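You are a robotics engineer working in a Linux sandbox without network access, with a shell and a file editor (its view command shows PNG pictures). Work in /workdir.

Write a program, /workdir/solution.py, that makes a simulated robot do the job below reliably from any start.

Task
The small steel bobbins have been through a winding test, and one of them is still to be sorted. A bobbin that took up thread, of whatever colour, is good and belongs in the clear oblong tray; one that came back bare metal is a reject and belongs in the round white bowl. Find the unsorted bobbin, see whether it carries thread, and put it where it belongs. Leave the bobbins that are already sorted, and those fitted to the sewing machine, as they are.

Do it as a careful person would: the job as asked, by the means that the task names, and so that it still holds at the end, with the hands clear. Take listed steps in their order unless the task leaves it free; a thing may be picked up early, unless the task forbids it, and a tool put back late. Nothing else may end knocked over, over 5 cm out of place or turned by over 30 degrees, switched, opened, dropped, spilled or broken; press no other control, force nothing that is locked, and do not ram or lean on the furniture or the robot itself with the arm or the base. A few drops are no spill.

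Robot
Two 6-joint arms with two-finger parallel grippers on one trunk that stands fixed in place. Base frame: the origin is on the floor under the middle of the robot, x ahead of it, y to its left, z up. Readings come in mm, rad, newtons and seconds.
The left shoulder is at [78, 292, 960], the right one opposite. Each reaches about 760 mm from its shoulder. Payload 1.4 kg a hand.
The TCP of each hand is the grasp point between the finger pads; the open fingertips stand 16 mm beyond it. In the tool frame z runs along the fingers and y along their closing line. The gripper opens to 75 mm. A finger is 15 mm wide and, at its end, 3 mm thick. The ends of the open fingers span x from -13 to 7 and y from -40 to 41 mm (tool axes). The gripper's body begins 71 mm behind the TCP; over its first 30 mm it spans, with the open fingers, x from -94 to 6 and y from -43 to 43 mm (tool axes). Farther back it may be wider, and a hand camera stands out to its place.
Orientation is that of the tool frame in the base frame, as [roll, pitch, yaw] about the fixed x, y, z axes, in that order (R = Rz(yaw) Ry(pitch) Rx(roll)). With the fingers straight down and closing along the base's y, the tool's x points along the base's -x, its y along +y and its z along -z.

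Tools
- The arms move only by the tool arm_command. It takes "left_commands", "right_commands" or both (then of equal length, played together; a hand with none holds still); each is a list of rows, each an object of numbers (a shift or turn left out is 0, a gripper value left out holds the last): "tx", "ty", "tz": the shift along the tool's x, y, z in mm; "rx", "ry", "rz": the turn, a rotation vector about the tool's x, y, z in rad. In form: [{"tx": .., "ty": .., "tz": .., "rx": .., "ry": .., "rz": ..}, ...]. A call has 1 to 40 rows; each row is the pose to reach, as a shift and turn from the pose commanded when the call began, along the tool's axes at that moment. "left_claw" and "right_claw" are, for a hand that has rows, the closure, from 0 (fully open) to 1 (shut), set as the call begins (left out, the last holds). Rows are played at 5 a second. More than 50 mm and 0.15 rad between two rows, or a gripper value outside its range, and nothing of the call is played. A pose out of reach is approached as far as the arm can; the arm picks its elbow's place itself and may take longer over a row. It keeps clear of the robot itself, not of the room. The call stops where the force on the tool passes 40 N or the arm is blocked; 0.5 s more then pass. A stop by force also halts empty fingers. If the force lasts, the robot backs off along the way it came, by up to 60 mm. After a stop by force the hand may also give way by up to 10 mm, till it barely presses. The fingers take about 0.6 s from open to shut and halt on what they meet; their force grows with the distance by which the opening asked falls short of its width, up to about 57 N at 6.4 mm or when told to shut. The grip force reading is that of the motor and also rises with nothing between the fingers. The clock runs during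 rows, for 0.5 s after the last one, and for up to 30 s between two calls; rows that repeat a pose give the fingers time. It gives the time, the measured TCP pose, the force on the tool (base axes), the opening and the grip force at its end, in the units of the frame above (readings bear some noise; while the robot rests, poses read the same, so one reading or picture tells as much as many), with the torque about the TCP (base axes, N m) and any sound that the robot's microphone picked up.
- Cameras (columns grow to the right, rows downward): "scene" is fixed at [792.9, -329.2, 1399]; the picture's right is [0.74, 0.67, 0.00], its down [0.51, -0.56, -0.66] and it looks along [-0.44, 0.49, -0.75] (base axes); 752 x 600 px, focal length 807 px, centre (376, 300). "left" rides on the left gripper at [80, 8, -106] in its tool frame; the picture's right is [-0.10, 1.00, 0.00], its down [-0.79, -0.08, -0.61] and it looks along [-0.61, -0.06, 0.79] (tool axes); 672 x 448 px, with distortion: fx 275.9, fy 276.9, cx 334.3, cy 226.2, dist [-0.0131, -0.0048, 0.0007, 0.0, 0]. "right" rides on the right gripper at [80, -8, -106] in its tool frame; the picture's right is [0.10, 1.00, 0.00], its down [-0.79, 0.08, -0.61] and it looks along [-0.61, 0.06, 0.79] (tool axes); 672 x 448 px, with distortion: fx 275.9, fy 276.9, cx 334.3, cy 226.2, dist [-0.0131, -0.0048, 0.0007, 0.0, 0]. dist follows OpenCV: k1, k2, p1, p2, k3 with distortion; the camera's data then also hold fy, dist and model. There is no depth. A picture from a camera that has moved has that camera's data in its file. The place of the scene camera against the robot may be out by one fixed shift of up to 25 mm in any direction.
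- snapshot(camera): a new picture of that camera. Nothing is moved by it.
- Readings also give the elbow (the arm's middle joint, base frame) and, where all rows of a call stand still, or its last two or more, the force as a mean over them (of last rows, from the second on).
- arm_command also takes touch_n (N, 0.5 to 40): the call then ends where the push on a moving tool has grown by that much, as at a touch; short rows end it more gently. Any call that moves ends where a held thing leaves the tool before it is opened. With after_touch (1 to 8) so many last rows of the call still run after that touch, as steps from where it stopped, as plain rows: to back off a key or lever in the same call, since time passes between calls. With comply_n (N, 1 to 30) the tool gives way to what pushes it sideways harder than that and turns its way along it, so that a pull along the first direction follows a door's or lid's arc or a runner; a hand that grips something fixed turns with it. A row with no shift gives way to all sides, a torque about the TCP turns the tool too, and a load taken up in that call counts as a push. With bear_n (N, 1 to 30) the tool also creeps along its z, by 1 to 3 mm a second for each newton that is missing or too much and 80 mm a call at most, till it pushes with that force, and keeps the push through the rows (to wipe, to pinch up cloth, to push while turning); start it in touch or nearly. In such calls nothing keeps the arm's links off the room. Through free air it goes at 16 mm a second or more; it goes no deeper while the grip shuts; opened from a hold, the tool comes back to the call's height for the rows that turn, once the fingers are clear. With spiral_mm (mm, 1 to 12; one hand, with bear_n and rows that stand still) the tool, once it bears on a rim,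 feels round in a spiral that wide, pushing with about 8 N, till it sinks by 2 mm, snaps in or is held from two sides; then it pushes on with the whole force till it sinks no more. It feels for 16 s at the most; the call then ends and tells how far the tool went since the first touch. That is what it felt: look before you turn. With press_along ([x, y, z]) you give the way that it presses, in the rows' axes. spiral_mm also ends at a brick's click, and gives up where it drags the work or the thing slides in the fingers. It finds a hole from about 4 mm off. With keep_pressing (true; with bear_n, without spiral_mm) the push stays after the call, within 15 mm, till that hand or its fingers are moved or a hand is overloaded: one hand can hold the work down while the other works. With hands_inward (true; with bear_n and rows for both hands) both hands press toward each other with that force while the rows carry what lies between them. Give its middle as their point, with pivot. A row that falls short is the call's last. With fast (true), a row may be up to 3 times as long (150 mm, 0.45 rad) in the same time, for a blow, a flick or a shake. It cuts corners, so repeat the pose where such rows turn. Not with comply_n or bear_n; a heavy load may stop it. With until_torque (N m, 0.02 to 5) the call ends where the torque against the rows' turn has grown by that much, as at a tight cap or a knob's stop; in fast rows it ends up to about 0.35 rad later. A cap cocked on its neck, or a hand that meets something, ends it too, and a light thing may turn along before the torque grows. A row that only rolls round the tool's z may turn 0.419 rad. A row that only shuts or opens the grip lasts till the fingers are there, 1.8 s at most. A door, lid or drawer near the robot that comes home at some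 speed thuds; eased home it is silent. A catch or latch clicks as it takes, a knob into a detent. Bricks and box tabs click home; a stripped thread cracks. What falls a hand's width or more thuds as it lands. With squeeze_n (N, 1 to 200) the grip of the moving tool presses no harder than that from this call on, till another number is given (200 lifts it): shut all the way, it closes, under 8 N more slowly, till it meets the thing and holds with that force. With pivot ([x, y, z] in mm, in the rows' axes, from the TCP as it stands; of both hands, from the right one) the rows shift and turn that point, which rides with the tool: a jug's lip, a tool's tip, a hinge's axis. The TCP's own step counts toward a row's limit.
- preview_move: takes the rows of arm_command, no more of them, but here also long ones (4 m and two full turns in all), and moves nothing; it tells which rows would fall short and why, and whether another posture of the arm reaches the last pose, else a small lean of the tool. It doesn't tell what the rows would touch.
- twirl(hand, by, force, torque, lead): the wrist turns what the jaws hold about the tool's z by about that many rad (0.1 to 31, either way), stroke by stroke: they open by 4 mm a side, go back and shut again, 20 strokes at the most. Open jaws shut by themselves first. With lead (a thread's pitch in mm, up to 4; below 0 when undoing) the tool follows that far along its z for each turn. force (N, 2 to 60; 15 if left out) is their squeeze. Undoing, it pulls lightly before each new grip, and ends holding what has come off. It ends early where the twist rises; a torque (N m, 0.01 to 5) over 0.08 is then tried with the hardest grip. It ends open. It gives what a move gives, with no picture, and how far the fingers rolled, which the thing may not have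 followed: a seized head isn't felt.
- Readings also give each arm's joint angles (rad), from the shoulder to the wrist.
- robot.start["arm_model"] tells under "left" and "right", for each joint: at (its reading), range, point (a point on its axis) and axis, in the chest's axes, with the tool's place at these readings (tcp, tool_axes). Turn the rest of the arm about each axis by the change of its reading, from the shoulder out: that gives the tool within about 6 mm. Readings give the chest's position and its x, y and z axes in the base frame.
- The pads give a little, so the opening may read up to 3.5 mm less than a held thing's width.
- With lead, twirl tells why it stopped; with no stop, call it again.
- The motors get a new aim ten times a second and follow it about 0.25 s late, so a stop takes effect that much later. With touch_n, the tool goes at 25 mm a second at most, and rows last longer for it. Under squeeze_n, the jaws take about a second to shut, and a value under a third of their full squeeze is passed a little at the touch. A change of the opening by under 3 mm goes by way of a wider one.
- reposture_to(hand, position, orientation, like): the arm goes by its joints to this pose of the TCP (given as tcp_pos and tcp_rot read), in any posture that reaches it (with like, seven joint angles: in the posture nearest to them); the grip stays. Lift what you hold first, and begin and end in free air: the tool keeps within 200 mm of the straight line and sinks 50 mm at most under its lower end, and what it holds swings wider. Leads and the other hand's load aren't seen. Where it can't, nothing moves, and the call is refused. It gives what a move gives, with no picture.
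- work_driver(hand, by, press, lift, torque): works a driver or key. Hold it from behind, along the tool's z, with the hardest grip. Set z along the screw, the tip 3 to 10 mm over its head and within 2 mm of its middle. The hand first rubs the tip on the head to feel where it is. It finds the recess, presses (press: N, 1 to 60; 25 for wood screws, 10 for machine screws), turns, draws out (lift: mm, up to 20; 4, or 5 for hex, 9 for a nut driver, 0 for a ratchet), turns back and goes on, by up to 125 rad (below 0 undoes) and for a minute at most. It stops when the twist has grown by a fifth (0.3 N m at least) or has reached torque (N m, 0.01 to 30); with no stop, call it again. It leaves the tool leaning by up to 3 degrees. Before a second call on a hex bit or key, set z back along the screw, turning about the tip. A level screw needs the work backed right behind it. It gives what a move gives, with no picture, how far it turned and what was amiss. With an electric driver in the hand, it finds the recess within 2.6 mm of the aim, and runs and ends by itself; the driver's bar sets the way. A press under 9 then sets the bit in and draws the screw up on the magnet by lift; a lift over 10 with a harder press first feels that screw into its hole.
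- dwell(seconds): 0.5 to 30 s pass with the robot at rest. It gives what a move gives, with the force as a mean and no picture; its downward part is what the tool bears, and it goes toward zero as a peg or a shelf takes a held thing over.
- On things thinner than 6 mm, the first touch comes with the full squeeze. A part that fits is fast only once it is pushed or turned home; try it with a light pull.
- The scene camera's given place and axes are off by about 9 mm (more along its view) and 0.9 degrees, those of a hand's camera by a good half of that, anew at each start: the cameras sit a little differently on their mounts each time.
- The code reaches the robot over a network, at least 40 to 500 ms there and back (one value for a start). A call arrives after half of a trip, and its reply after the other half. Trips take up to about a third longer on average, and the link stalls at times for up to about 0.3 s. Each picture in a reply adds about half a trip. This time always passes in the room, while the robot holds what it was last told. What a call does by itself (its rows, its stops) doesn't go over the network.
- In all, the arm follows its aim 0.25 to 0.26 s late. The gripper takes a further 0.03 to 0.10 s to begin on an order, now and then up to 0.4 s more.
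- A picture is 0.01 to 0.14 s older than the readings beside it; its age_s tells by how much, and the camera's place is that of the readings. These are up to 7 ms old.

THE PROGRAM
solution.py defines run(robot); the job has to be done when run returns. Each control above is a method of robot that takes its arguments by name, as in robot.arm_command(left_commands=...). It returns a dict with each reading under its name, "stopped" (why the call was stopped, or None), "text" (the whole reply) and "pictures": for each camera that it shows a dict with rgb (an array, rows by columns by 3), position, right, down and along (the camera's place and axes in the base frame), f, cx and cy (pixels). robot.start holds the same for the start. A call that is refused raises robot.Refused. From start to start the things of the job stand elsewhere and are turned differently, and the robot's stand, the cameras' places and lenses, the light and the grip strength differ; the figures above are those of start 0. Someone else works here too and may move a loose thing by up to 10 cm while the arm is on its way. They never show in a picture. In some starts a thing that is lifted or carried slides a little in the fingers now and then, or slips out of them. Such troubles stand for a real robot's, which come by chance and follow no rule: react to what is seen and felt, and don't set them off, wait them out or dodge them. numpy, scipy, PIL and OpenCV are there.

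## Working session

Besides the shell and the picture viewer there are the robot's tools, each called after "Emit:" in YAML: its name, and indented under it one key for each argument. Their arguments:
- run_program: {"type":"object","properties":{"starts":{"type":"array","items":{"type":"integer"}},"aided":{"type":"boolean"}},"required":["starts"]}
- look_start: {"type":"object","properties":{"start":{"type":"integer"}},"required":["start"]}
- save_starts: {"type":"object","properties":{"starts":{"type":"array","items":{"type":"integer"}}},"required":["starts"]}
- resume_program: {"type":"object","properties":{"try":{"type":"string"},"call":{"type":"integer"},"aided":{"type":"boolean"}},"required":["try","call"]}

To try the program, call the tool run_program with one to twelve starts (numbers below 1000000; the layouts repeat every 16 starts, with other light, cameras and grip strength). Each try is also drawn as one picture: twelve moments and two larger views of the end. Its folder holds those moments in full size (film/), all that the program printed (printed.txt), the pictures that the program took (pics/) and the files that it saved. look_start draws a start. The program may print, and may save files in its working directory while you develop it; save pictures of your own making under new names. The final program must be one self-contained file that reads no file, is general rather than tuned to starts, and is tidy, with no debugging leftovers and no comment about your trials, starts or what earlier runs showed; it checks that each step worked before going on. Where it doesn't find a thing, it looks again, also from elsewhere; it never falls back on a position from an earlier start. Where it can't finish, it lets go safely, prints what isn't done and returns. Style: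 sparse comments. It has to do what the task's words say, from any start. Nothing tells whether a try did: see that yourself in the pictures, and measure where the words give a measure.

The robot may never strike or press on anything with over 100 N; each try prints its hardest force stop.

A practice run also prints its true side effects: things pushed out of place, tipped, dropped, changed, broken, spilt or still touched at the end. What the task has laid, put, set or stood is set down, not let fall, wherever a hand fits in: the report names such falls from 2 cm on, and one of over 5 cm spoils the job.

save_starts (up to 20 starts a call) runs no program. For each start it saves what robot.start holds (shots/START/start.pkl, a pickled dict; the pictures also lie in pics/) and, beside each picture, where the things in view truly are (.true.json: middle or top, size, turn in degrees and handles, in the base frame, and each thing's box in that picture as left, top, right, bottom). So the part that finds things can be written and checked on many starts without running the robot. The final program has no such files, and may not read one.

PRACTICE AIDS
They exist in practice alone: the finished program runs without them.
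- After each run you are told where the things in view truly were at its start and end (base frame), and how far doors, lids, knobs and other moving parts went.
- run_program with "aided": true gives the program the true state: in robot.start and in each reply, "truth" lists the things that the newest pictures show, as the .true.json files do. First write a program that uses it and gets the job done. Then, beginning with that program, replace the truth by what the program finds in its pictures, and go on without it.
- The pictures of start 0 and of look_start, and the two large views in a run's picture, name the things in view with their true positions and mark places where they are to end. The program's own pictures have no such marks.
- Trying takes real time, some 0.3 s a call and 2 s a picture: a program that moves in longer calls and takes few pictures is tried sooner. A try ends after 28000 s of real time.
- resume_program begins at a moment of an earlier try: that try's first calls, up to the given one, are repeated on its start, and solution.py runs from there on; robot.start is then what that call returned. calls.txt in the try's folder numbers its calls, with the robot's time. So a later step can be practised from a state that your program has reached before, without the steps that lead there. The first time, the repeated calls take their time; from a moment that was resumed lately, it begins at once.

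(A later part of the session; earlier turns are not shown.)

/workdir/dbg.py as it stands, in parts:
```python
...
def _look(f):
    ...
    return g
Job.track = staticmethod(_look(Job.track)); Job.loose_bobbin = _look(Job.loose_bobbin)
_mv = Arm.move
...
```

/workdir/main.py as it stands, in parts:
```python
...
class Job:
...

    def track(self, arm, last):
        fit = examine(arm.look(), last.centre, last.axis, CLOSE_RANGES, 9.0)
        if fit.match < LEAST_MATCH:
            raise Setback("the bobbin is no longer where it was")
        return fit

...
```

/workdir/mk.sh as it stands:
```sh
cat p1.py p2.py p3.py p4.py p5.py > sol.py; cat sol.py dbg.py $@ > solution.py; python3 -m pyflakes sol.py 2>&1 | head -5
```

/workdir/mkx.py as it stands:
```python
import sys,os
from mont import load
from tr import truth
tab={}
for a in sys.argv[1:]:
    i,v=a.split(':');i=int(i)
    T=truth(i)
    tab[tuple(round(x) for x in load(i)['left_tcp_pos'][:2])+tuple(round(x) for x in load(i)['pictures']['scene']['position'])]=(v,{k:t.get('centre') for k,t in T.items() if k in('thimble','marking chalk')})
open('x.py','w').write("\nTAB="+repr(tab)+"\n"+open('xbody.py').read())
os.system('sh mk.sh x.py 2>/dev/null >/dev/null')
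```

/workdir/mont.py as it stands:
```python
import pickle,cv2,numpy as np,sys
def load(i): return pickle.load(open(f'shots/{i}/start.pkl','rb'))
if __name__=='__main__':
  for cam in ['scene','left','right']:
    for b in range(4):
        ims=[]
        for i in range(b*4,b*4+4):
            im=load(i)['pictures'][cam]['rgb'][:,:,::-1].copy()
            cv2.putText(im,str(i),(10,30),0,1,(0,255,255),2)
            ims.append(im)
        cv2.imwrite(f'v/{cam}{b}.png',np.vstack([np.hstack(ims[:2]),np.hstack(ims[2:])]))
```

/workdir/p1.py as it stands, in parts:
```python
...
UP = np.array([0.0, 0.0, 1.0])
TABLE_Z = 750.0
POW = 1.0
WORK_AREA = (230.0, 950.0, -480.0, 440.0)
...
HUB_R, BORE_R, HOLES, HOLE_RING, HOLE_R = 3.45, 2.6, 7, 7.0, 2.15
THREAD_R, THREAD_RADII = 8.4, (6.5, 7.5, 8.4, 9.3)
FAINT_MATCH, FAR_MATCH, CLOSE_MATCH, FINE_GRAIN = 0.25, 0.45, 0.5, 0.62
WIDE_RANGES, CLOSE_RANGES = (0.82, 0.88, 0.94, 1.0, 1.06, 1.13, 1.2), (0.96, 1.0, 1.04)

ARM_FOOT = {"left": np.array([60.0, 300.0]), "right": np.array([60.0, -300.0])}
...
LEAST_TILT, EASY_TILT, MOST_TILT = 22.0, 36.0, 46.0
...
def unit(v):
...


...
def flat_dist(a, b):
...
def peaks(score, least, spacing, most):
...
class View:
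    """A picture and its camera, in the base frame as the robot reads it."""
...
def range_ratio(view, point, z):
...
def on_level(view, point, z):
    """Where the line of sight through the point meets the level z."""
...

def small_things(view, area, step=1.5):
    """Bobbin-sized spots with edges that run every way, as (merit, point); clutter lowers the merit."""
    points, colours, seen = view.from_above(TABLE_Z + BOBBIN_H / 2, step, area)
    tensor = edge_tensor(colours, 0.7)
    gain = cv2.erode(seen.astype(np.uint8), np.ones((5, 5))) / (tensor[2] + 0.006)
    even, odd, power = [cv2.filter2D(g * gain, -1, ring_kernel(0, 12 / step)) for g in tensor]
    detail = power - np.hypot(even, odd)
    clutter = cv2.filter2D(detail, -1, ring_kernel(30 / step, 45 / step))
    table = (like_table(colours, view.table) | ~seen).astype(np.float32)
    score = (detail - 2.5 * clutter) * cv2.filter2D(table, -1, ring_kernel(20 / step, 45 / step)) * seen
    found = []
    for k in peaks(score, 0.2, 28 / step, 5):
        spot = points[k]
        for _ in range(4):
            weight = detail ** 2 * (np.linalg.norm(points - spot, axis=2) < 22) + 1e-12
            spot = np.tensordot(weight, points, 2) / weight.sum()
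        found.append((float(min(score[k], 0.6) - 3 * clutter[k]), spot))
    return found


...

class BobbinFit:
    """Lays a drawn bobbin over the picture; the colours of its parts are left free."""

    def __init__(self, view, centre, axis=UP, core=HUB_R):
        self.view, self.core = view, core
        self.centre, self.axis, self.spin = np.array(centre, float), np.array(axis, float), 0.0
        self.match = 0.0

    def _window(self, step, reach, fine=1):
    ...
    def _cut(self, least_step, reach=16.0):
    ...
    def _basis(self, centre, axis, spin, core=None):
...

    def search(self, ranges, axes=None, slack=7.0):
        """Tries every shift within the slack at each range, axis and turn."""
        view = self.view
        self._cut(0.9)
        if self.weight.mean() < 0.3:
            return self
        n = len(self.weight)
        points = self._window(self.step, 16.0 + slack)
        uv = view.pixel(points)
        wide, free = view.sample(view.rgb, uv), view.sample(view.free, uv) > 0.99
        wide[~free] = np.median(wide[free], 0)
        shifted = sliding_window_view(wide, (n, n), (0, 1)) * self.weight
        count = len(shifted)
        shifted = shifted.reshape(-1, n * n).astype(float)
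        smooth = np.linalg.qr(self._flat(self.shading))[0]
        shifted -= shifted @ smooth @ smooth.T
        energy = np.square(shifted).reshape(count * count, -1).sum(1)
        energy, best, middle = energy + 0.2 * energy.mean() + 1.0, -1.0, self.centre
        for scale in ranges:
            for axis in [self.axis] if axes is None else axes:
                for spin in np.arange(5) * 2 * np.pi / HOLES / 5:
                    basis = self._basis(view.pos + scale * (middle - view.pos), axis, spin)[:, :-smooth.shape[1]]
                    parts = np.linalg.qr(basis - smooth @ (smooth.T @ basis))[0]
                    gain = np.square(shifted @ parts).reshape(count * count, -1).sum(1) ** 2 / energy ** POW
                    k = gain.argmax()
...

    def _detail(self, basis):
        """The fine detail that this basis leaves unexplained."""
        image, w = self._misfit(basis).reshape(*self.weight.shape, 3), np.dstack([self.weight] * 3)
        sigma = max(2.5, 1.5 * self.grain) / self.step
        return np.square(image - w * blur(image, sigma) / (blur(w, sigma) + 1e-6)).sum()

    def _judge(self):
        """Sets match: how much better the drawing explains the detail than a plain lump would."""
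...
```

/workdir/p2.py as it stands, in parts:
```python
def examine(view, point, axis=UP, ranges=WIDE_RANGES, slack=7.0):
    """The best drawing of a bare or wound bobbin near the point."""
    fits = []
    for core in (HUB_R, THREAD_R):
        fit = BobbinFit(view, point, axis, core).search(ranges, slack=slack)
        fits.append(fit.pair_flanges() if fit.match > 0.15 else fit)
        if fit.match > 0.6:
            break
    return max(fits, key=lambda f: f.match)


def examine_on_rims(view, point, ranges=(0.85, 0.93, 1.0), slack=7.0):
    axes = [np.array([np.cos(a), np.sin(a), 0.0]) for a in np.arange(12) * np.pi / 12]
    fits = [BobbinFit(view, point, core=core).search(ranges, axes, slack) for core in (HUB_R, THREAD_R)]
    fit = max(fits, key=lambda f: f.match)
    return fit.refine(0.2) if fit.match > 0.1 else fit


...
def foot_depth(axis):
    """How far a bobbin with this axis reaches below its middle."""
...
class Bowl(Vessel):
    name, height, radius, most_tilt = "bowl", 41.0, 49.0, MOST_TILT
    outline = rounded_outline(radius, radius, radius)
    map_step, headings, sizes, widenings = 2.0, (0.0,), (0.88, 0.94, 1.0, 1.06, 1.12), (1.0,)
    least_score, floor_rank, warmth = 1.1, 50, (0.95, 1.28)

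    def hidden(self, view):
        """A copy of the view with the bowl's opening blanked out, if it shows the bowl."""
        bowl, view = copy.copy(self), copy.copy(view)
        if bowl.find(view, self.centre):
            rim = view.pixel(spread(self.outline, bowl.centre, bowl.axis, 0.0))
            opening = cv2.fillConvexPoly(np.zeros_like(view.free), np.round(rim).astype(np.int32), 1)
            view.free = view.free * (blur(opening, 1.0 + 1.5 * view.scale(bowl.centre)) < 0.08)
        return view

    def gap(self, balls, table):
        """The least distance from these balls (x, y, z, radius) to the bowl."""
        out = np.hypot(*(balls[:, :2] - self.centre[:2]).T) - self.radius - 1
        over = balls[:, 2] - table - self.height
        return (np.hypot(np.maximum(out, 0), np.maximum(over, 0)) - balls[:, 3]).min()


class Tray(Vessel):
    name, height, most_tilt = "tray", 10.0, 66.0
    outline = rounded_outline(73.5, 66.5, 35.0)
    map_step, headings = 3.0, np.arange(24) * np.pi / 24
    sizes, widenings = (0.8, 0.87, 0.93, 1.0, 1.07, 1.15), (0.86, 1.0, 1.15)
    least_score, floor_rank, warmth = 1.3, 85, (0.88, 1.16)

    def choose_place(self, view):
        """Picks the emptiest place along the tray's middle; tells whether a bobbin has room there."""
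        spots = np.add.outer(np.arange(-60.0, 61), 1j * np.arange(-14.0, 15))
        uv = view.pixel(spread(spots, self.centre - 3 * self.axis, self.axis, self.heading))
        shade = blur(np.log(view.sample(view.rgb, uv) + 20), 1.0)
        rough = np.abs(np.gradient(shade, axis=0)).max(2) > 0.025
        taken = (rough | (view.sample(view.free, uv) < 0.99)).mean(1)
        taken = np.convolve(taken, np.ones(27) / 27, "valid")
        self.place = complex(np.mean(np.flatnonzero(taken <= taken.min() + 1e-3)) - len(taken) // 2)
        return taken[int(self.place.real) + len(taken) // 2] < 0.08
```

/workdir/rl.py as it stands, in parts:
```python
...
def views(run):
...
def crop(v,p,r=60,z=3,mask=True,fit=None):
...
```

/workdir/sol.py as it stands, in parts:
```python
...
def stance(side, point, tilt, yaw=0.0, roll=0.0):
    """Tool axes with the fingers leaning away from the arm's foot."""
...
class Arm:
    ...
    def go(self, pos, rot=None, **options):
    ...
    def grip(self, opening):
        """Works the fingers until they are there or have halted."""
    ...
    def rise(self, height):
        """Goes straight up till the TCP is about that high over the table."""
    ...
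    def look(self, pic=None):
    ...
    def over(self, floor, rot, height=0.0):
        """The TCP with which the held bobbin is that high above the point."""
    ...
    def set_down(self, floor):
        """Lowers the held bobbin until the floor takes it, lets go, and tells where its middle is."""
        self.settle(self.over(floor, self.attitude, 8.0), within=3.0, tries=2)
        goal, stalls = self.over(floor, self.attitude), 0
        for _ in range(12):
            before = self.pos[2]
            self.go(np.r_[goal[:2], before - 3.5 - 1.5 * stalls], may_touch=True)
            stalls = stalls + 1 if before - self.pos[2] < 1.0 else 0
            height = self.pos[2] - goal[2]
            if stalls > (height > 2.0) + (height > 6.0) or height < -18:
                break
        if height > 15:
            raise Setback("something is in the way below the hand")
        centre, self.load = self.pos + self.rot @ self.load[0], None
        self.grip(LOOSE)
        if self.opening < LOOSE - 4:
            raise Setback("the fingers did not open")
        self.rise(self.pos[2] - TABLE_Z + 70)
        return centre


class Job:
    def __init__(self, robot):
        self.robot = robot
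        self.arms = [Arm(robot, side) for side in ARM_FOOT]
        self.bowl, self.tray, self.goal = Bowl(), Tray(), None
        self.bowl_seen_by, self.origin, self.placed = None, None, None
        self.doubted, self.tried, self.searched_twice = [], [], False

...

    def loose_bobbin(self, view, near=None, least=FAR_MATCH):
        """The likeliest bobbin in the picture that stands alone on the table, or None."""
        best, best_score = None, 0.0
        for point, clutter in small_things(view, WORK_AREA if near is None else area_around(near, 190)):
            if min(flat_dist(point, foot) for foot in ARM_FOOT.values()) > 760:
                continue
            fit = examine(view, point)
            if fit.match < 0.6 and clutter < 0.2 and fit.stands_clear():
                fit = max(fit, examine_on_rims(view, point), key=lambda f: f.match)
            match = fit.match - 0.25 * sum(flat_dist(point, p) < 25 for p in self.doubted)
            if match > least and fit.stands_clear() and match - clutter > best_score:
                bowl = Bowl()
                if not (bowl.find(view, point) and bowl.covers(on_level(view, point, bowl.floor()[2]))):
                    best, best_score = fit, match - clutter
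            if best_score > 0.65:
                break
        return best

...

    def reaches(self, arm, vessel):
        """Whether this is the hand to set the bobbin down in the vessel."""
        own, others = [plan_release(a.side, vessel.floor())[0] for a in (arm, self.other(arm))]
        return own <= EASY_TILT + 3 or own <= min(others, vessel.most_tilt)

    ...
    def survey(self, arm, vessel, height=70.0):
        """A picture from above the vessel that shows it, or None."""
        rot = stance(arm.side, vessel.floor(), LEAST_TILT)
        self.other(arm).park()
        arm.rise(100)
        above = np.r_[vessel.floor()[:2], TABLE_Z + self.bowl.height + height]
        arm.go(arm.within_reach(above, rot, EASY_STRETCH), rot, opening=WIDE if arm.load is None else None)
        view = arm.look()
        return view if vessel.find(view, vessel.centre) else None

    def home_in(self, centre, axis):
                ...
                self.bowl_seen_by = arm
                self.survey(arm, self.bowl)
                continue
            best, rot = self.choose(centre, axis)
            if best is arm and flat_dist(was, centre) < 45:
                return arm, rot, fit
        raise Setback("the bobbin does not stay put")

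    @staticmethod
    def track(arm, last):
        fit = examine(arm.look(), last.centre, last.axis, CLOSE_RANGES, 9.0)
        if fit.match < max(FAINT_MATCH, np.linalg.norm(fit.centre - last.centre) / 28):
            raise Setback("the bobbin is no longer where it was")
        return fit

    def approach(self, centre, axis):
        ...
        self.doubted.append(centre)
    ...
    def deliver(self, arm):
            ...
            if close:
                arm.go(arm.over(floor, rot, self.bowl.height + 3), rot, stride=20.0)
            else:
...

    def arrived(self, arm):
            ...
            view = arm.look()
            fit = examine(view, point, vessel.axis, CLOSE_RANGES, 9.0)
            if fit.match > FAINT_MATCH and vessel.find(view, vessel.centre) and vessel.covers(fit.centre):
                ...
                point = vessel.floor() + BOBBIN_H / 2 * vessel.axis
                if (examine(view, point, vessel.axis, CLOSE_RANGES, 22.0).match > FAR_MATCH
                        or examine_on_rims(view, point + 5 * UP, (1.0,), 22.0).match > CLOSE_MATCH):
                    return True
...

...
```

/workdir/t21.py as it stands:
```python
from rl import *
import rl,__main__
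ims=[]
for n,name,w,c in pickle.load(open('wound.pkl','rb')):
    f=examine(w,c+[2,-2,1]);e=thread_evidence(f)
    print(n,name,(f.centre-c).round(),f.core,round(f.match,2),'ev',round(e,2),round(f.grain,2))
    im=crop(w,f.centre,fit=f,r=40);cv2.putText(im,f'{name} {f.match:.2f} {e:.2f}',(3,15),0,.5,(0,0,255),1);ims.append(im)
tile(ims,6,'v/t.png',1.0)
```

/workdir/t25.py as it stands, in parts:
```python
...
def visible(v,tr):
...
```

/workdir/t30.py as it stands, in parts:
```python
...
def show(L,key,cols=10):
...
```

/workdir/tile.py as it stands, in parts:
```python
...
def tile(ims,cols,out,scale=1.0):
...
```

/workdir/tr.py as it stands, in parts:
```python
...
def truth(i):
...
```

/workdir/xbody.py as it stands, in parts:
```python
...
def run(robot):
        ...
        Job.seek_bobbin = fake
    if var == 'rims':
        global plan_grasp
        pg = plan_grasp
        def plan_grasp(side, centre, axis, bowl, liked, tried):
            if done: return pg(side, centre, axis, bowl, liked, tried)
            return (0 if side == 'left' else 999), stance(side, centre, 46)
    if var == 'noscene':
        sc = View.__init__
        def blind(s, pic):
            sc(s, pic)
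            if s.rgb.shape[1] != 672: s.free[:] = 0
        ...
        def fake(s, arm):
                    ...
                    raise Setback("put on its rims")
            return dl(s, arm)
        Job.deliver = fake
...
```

```bash
cd /workdir && export OMP_NUM_THREADS=1 OPENBLAS_NUM_THREADS=1 && cat > t33.py <<'EOF'
from rl import *
import rl
from multiprocessing import Pool
cv2.setNumThreads(1)
def one(run):
    out=[];rng=np.random.default_rng(1);last=None
    for n,cam,a,v,after in views(run):
        m=len(after)>1 and re.match(r'\s+fit track \[(.*?)\] \[(.*?)\] ([\d.]+)',after[1])
        if m: last=[np.array(m[k].split(),float) for k in(1,2)]
        if run=='015_start2' and n==96: last=[np.array([757.,84,752]),unit(np.array([-.1,-.02,1]))]
        if (m and len(out)<14) or (run=='015_start2' and n in(54,96)):
            c,ax=last;e=rng.uniform(-5,5,3);r=[]
            for p in (0,.5,1.0):
                rl.POW=p
                f=examine(v,c+e,unit(ax),CLOSE_RANGES,9.0);r.append((round(f.match,2),round(float(np.linalg.norm(f.centre-c)))))
            out.append((run,n,r))
        if n>100:break
    return out
if __name__=='__main__':
    o=[x for y in Pool(2).map(one,['015_start2','013_start0','013_start22','013_start35','014_start4','014_start6','015_start1','015_start12','015_start8','015_start9','015_start16']) for x in y]
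    print(len(o),np.mean([[q[0] for q in x[2]] for x in o],0))
    for x in o:
        if min(q[0] for q in x[2])<.5: print(x)
EOF
time python3 t33.py
```

```text
32 [0.7471875 0.7471875 0.7471875]
('015_start2', 50, [(0.44, 2), (0.44, 2), (0.44, 2)])
('015_start2', 52, [(0.39, 2), (0.39, 2), (0.39, 2)])
('015_start2', 54, [(0.43, 2), (0.43, 2), (0.43, 2)])
('015_start2', 96, [(0.47, 10), (0.47, 10), (0.47, 10)])
real	0m43.793s
user	1m17.791s
sys	0m1.737s
```

```bash
cd /workdir && export OMP_NUM_THREADS=1 OPENBLAS_NUM_THREADS=1 && cat > t34.py <<'EOF'
from rl import *
import rl
cv2.setNumThreads(1)
P={50:([450,-67.6,747.4],[.03,-.057,1]),54:([449.8,-69.9,746.9],[.03,-.053,1]),96:([760.,86,752],[-.1,-.02,1])}
for n,cam,a,v,after in views('015_start2'):
    if n in P:
        c,ax=map(np.array,P[n])
        for p in (0,1.0,1.5):
            rl.POW=p;rng=np.random.default_rng(1);r=[]
            for k in range(14):
                f=examine(v,c+rng.uniform(-6,6,3),unit(ax),CLOSE_RANGES,9.0);r.append(round(f.match,2))
            print(n,p,r,f.centre.round())
    if n>96:break
EOF
time python3 t34.py
```

```text
50 0 [0.44, 0.44, 0.44, 0.44, 0.44, 0.44, 0.44, 0.44, 0.44, 0.44, 0.44, 0.44, 0.44, 0.44] [450. -69. 748.]
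50 1.0 [0.44, 0.44, 0.44, 0.44, 0.44, 0.44, 0.44, 0.44, 0.44, 0.44, 0.44, 0.44, 0.44, 0.44] [450. -69. 748.]
50 1.5 [0.44, 0.44, 0.44, 0.44, 0.44, 0.44, 0.44, 0.44, 0.44, 0.44, 0.44, 0.44, 0.44, 0.44] [450. -69. 748.]
54 0 [0.43, 0.43, 0.43, 0.43, 0.43, 0.43, 0.24, 0.25, 0.43, 0.32, 0.12, 0.43, 0.44, 0.22] [439. -84. 756.]
54 1.0 [0.43, 0.43, 0.43, 0.43, 0.43, 0.43, 0.24, 0.25, 0.43, 0.32, 0.43, 0.43, 0.44, 0.22] [439. -84. 756.]
54 1.5 [0.43, 0.43, 0.43, 0.43, 0.43, 0.43, 0.24, 0.25, 0.43, 0.32, 0.43, 0.43, 0.44, 0.22] [439. -84. 756.]
96 0 [0.11, 0.12, 0.47, 0.11, 0.09, 0.19, 0.47, 0.47, 0.01, 0.11, 0.19, 0.05, 0.15, 0.07] [761.  79. 752.]
96 1.0 [0.11, 0.12, 0.47, 0.11, 0.09, 0.19, 0.47, 0.47, 0.05, 0.11, 0.19, 0.05, 0.19, 0.07] [761.  79. 752.]
96 1.5 [0.11, 0.11, 0.47, 0.15, 0.14, 0.19, 0.47, 0.47, 0.1, 0.12, 0.19, 0.05, 0.19, 0.14] [756.  79. 744.]
real	2m31.792s
user	2m28.998s
sys	0m2.414s
```

```bash
cd /workdir && export OMP_NUM_THREADS=1 OPENBLAS_NUM_THREADS=1 && python3 - <<'EOF'
s=open('p1.py').read()
a=s.index('        energy = np.square(shifted)');b=s.index('    def _detail')
s=s[:a]+'''        poses, gains = list(itertools.product(ranges, axes, np.arange(5) * 2 * np.pi / HOLES / 5)), []
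        for scale, axis, spin in poses:
            basis = self._basis(view.pos + scale * (self.centre - view.pos), axis, spin)[:, :-smooth.shape[1]]
            parts = np.linalg.qr(basis - smooth @ (smooth.T @ basis))[0]
            gains.append(np.square(shifted @ parts).reshape(count, count, -1).sum(2))
        gains, fits = np.array(gains), [self]
        for i, j in peaks(gains.max(0), 0.0, max(2, 3 / self.step), POW):
            fit = copy.copy(self)
            scale, fit.axis, fit.spin = poses[gains[:, i, j].argmax()]
            fit.centre = view.pos + scale * (points[i + n // 2, j + n // 2] - view.pos)
            fit._cut(0.9)
            fits.append(fit._judge())
        return best_fit(fits)

'''+s[b:]
s=s.replace('''    def search(self, ranges, axes=None, slack=7.0):
        """Tries every shift within the slack at each range, axis and turn."""''','''    def search(self, ranges, axes, slack):
        """The best fit among all shifts within the slack, at each range, axis and turn."""''')
s=s.replace('''class BobbinFit:''','''def best_fit(fits):
    return max(fits, key=lambda fit: fit.match)


class BobbinFit:''')
open('p1.py','w').write(s)
s=open('p2.py').read()
s=s.replace("search(ranges, slack=slack)","search(ranges, [axis], slack)").replace("    return max(fits, key=lambda f: f.match)\n\n\ndef examine_on","    return best_fit(fits)\n\n\ndef examine_on")
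s=s.replace('''    fits = [BobbinFit(view, point, core=core).search(ranges, axes, slack) for core in (HUB_R, THREAD_R)]
    fit = max(fits, key=lambda f: f.match)
''','''    fit = best_fit(BobbinFit(view, point, core=core).search(ranges, axes, slack) for core in (HUB_R, THREAD_R))
''')
open('p2.py','w').write(s)
EOF
sed -i 's/^POW = 1.0/POW = 4/' p1.py; sh mk.sh >/dev/null 2>&1; sed -i 's/for p in (0,1.0,1.5)/for p in (3,6)/; s/P={50:.*,54:/P={54:/' t34.py; time python3 t34.py
```

```text
54 3 [0.43, 0.43, 0.43, 0.43, 0.43, 0.43, 0.24, 0.25, 0.43, 0.32, 0.43, 0.43, 0.44, 0.22] [439. -84. 756.]
54 6 [0.43, 0.43, 0.43, 0.43, 0.43, 0.43, 0.43, 0.43, 0.43, 0.43, 0.43, 0.43, 0.44, 0.43] [450. -73. 747.]
96 3 [0.11, 0.49, 0.66, 0.11, 0.09, 0.19, 0.47, 0.47, 0.1, 0.11, 0.19, 0.08, 0.19, 0.13] [754.  78. 764.]
96 6 [0.11, 0.67, 0.66, 0.25, 0.14, 0.19, 0.47, 0.47, 0.12, 0.04, 0.02, 0.68, 0.19, 0.14] [756.  79. 744.]
real	1m29.837s
user	1m24.013s
sys	0m1.583s
```

```bash
cd /workdir && export OMP_NUM_THREADS=1 OPENBLAS_NUM_THREADS=1 && cat > t35.py <<'EOF'
from rl import *
import rl
cv2.setNumThreads(1)
for n,cam,a,v,after in views('015_start2'):
    if n==96:
        c,ax=np.array([760.,86,752]),np.array([-.1,-.02,1]);ims=[]
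        rl.POW=6;rng=np.random.default_rng(1)
        for k in range(8):
            p=c+rng.uniform(-6,6,3);f=examine(v,p,unit(ax),CLOSE_RANGES,9.0)
            print(p.round(),f.centre.round(),f.axis.round(2),f.core,round(f.match,2),round(f.grain,2));ims.append(crop(v,c,r=45,z=3,fit=f))
        tile(ims,4,'v/t.png');break
EOF
python3 t35.py
```

```text
[760.  91. 748.] [766.  92. 745.] [-0.1  -0.02  0.99] 3.45 0.11 0.55
[765.  84. 751.] [766.  78. 749.] [ 0.04 -0.01  1.  ] 3.45 0.67 0.62
[764.  85. 753.] [765.  78. 750.] [ 0.05 -0.01  1.  ] 3.45 0.66 0.61
[754.  89. 752.] [766.  82. 735.] [-0.22 -0.01  0.97] 3.45 0.25 0.52
[758.  89. 750.] [762.  81. 742.] [-0.1  -0.02  0.99] 3.45 0.14 0.53
[759.  82. 751.] [767.  78. 749.] [-0.   -0.02  1.  ] 8.4 0.19 0.54
[756.  83. 755.] [765.  78. 750.] [ 0.05 -0.01  1.  ] 3.45 0.47 0.54
[757.  86. 758.] [765.  78. 750.] [ 0.05 -0.01  1.  ] 3.45 0.47 0.54
```

View /workdir/v/t.png

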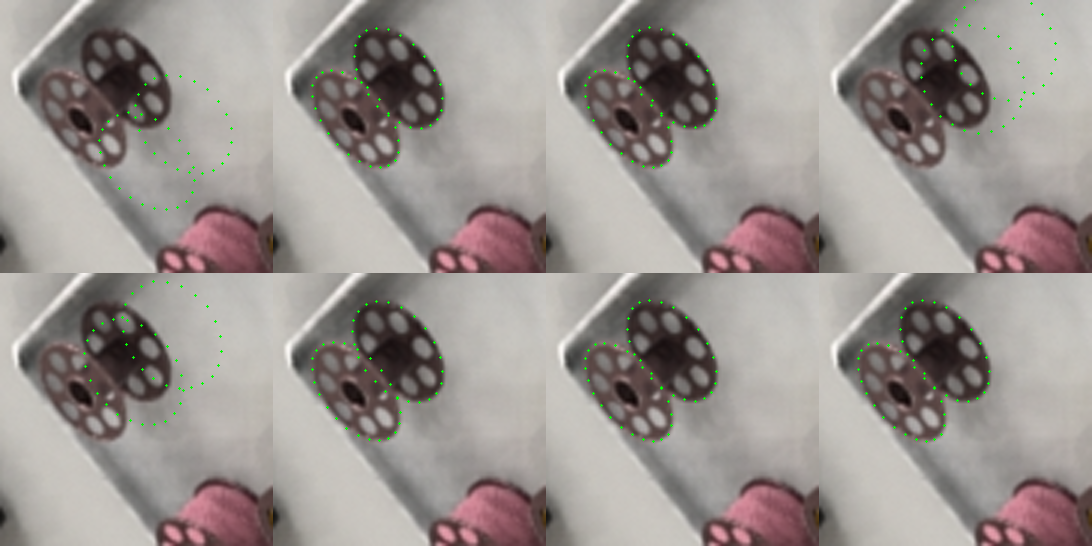

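```bash
cd /workdir && export OMP_NUM_THREADS=1 OPENBLAS_NUM_THREADS=1 && cat > t31.py <<'EOF'
from t30 import *
def val(d,key='rim'):
    f=d[key]
    return f['match']+min(d['score'],0.6)-3*d['clutter']
F=sorted([d for d in o if d['up']['match']<.6 and d['score']>.2 and d['rim']['match']>max(.45,d['up']['match']) and d['rim']['grain']<2.2],key=lambda d:-val(d))
print([round(val(d),2) for d in F[:30]],len(F))
show(F[:30],'rim')
EOF
python3 t31.py
```

```text
[1.13, 1.1, 0.96, 0.9, 0.87, 0.87, 0.84, 0.83, 0.83, 0.82, 0.8, 0.79, 0.79, 0.78, 0.75, 0.75, 0.74, 0.73, 0.73, 0.71, 0.7, 0.59] 22
```

View /workdir/v/t.png

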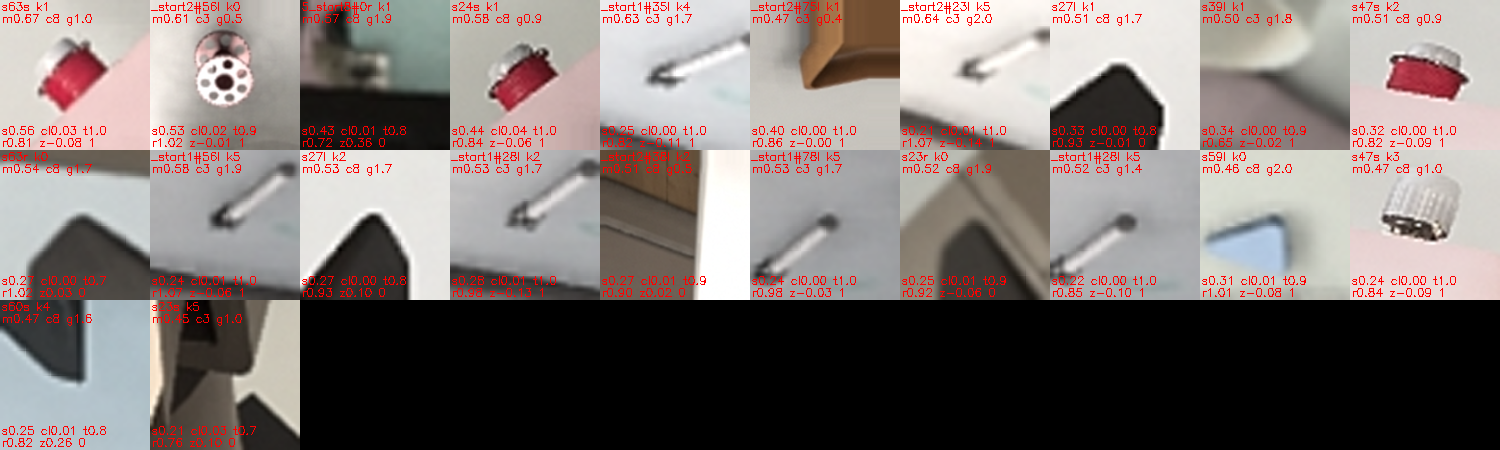

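```bash
cd /workdir && export OMP_NUM_THREADS=1 OPENBLAS_NUM_THREADS=1 && python3 - <<'EOF'
s=open('p1.py').read()
s=s.replace("POW = 4\n","").replace("self.step), POW)","self.step), 6)")
s=s.replace("def small_things(view, area, step=1.5):","def small_things(view, step=1.5):").replace("BOBBIN_H / 2, step, area)\n    tensor","BOBBIN_H / 2, step)\n    tensor")
s=s.replace("FAINT_MATCH, FAR_MATCH, CLOSE_MATCH, FINE_GRAIN = 0.25, 0.45, 0.5, 0.62\n","FAINT_MATCH, FAIR_MATCH, GOOD_MATCH, LEAST_SCORE = 0.25, 0.45, 0.6, 0.75\nFINE_GRAIN, COARSE_GRAIN = 0.62, 2.2\n")
open('p1.py','w').write(s)
s=open('p2.py').read()
s=s.replace("        if fit.match > 0.6:\n","        if fit.match > GOOD_MATCH:\n")
s=s.replace('''    name, height, radius, most_tilt = "bowl", 41.0, 49.0, MOST_TILT''','''    name, height, radius, hover, most_tilt = "bowl", 41.0, 49.0, 44.0, MOST_TILT''')
s=s.replace('''    name, height, most_tilt = "tray", 10.0, 66.0''','''    name, height, hover, most_tilt = "tray", 10.0, 70.0, 66.0''')
open('p2.py','w').write(s)
s=open('p4.py').read()
s=s.replace('''            before = self.pos[2]
            self.go(np.r_[goal[:2], before - 3.5 - 1.5 * stalls], may_touch=True)
''','''            before, beside = self.pos[2], np.clip(self.pos[:2], goal[:2] - 3, goal[:2] + 3)
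            self.go(np.r_[beside, before - 3.5 - 1.5 * stalls], may_touch=True)
''')
open('p4.py','w').write(s)
s=open('p5.py').read()
a=s.index('    def loose_bobbin');b=s.index('    def reaches')
s=s[:a]+'''    def loose_bobbin(self, view):
        """The likeliest bobbin in the picture that stands alone on the table, or None."""
        view, best, best_score = self.bowl.hidden(view), None, LEAST_SCORE
        for merit, point in small_things(view):
            merit -= 0.25 * sum(flat_dist(point, p) < 25 for p in self.doubted)
            merit -= 0.25 * (self.last_seen is None or flat_dist(point, self.last_seen) > 140)
            if (merit + 0.9 < best_score or view.scale(point) * COARSE_GRAIN < 1
                    or min(flat_dist(point, foot) for foot in ARM_FOOT.values()) > 760):
                continue
            fits = [examine(view, point)]
            if fits[0].match < GOOD_MATCH and merit + 0.75 > best_score:
                fits.append(examine_on_rims(view, point))
            for fit, handicap in zip(fits, (0.0, 0.15)):
                score, ratio = merit + fit.match - handicap, range_ratio(view, fit.centre, point[2])
                if fit.match > FAIR_MATCH and 0.85 < ratio < 1.2 and score > best_score:
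                    best, best_score = fit, score
        return best

    def seek_bobbin(self, views):
        for view in views:
            fit = self.loose_bobbin(view)
            if fit:
                return on_level(view, fit.centre, TABLE_Z + foot_depth(fit.axis)), fit.axis
        return None

'''+s[b:]
s=s.replace("self.bowl_seen_by, self.origin, self.placed = None, None, None","self.bowl_seen_by, self.last_seen, self.origin, self.placed = None, None, None, None")
s=s.replace('''            view = arm.look()
            fit = self.loose_bobbin(view, centre, CLOSE_MATCH)
''','''            view, self.last_seen = arm.look(), centre
            fit = self.loose_bobbin(view)
''')
s=s.replace('''    @staticmethod
    def track(arm, last):
        fit = examine(arm.look(), last.centre, last.axis, CLOSE_RANGES, 9.0)
''','''    def track(self, arm, last):
        view = self.bowl.hidden(arm.look()) if flat_dist(last.centre, self.bowl.centre) < 110 else arm.look()
        fit = examine(view, last.centre, last.axis, CLOSE_RANGES, 9.0)
''')
s=s.replace("arm.over(floor, rot, self.bowl.height + 3)","arm.over(floor, rot, vessel.hover)")
s=s.replace("fit = examine(view, point, vessel.axis, CLOSE_RANGES, 9.0)","fit = examine(view, point, UP, CLOSE_RANGES, 15.0)")
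s=s.replace("CLOSE_RANGES, 22.0).match > FAR_MATCH","CLOSE_RANGES, 22.0).match > FAIR_MATCH").replace("(1.0,), 22.0).match > CLOSE_MATCH","(1.0,), 22.0).match > GOOD_MATCH")
open('p5.py','w').write(s)
s=open('dbg.py').read()
s=s.replace("staticmethod(_look(Job.track))","_look(Job.track)")
open('dbg.py','w').write(s)
EOF
sh mk.sh >/dev/null 2>&1; grep -n "FAR_MATCH\|CLOSE_MATCH\|stands_clear\|POW" sol.py
cat > t36.py <<'EOF'
from t25 import *
import time
cv2.setNumThreads(1)
from multiprocessing import Pool
raw=pickle.load(open('bank.pkl','rb'))
def get(i):
    n,d,t=raw[i];v=View.__new__(View);v.__dict__.update(d);v.rgb=v.rgb.astype(np.float32);v.free=v.free.astype(np.float32);v.grey=v.rgb.mean(2);return n,v,t
def one(i):
    n,v,tr=get(i)
    k=int(re.search(r'start(\d+)',n)[1]) if 'start' in n else int(n[1:-1])
    j=Job.__new__(Job);j.doubted=[];j.bowl=Bowl();j.bowl.centre=np.array(truth(k)['bead bowl']['centre'])+[0,0,20]
    j.last_seen=None if tr is None or 'start' not in n else np.r_[tr,756]
    t=time.time();f=j.loose_bobbin(v);t=time.time()-t
    if f is None: return i,n,None,tr is not None and visible(v,tr),t
    p=on_level(v,f.centre,756)
    ang=999 if tr is None else np.degrees(np.arccos(unit(p-v.pos)@unit(np.r_[tr,756]-v.pos)))
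    return i,n,(f.centre,f.axis,round(f.match,2),round(ang,1),999 if tr is None else round(flat_dist(p,tr))),tr is not None and visible(v,tr),t
if __name__=='__main__':
    o=Pool(2).map(one,range(len(raw)),chunksize=4);pickle.dump(o,open('o36.pkl','wb'))
    print('found',sum(x[2] is not None for x in o),'time',np.mean([x[4] for x in o]).round(1),np.max([x[4] for x in o]).round(1))
    print('missed',[x[1] for x in o if x[2] is None and x[3]])
    print('wrong',[(x[1],x[2][0].round(),x[2][2:]) for x in o if x[2] and (x[2][3]>9 or x[2][4]>110 or x[2][1][2]<.9)])
EOF
time python3 t36.py
```

```text
found 209 time 2.0 9.4
missed ['015_start1#137l', '015_start12#26r', '015_start12#28r', '015_start12#44r', '015_start12#76r', 's19r', 's55r', 's67r']
wrong [('s31r', array([647., 376., 786.]), (0.81, np.float64(18.8), 315))]
real	4m55.947s
user	9m23.028s
sys	0m15.776s
```

```bash
cd /workdir && export OMP_NUM_THREADS=1 OPENBLAS_NUM_THREADS=1 && cat > t37.py <<'EOF'
from t36 import *
o=pickle.load(open('o36.pkl','rb'))
x=[x for x in o if x[1]=='s31r'][0];n,v,tr=get(x[0]);print(tr,1/v.scale(x[2][0]),[(round(m,2),p.round()) for m,p in small_things(v)])
tile([crop(v,x[2][0],r=30,z=6),cv2.resize(v.rgb.astype(np.uint8)[:,:,::-1],(549,366))[:,:366]],2,'v/t.png')
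print(sorted(x[2][2] for x in o if x[2] and x[1][-1]=='s' and 'start' not in x[1])[:10], sum(1 for x in o if x[2] and x[1][-1]=='s' and 'start' not in x[1]))
EOF
python3 t37.py; python3 t21.py; cp v/t.png v/t21.png; python3 t37.py >/dev/null
```

```text
[633.0, 125.0] 1.8149538806029313 [(0.34, array([707., 435., 756.])), (0.27, array([ 716., -196.,  756.]))]
[0.56, 0.6, 0.61, 0.62, 0.69, 0.7, 0.72, 0.73, 0.73, 0.74] 76
49 yellow [ 0.  0. -0.] 3.45 0.61 ev 0.98 0.45
49 blue [ 1.  1. -1.] 8.4 0.67 ev 0.67 0.48
49 white [ 1.  1. -1.] 3.45 0.62 ev 0.74 0.51
49 pink [ 1.  0. -0.] 8.4 0.78 ev 0.81 0.57
49 green [ 0.  0. -0.] 8.4 0.78 ev 1.05 0.59
49 black [ 8.  7. -5.] 8.4 0.54 ev 1.56 0.64
61 yellow [ 2.  0. -1.] 8.4 0.71 ev 1.01 0.55
61 blue [ 2.  1. -1.] 8.4 0.64 ev 1.04 0.56
61 white [ 2.  2. -2.] 3.45 0.64 ev 0.78 0.59
61 green [-0.  0.  0.] 8.4 0.64 ev 0.67 0.64
75 yellow [ 2. -0. -1.] 8.4 0.72 ev 0.97 0.67
75 blue [ 2. -0. -1.] 8.4 0.64 ev 0.91 0.62
75 white [ 3.  0. -2.] 3.45 0.65 ev 0.82 0.57
79 yellow [ 2. -0. -1.] 8.4 0.69 ev 0.83 0.67
79 blue [ 2. -0. -1.] 8.4 0.62 ev 0.58 0.62
79 white [ 3.  1. -2.] 3.45 0.6 ev 0.58 0.58
```

View /workdir/v/t.png

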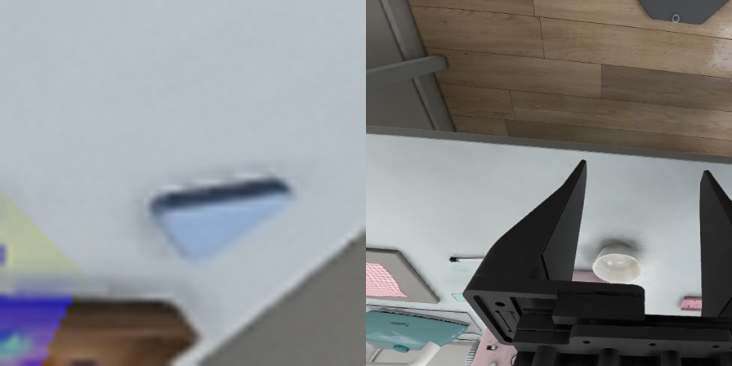

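```bash
cd /workdir && python3 - <<'EOF'
s=open('xbody.py').read()
a=s.index("    if var == 'rims':\n        global");b=s.index("    if var == 'noscene'")
s=s[:a]+s[b:]
a=s.index("                if var == 'rims':");b=s.index("            return dl(s, arm)")
s=s[:a]+'''                if var == 'rims':
                    spot = np.array([520, s.origin[1], s.origin[2]])
                    arm.rise(130)
                    rot = stance(arm.side, spot, 72, roll=80)
                    arm.go(arm.over(spot, rot, 110), rot)
                    arm.go(arm.over(spot, rot, 42), rot)
                    load, arm.load = arm.load, None
                    arm.grip(45.0); arm.rise(150); arm.go(arm.pos, stance(arm.side, spot, 25)); arm.grip(0.0); arm.load = load
                    arm.go(arm.pos)
'''+s[b:]
open('xbody.py','w').write(s)
EOF
python3 mkx.py 2:wound 1:slip 9:rims 12:sliprim 8:rims; python3 -c "
from tr import truth
for i in (2,1,9,12,8): T=truth(i);print(i,T['empty bobbin']['centre'],T['bead bowl']['centre'])"
```

```text
2 [429.0, -9.0, 756.0] [479.0, -158.0, 771.0]
1 [536.0, 70.0, 756.0] [591.0, -23.0, 771.0]
9 [495.0, 60.0, 756.0] [428.0, -225.0, 771.0]
12 [472.0, 2.0, 756.0] [407.0, -148.0, 771.0]
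8 [481.0, 141.0, 756.0] [437.0, -167.0, 771.0]
```

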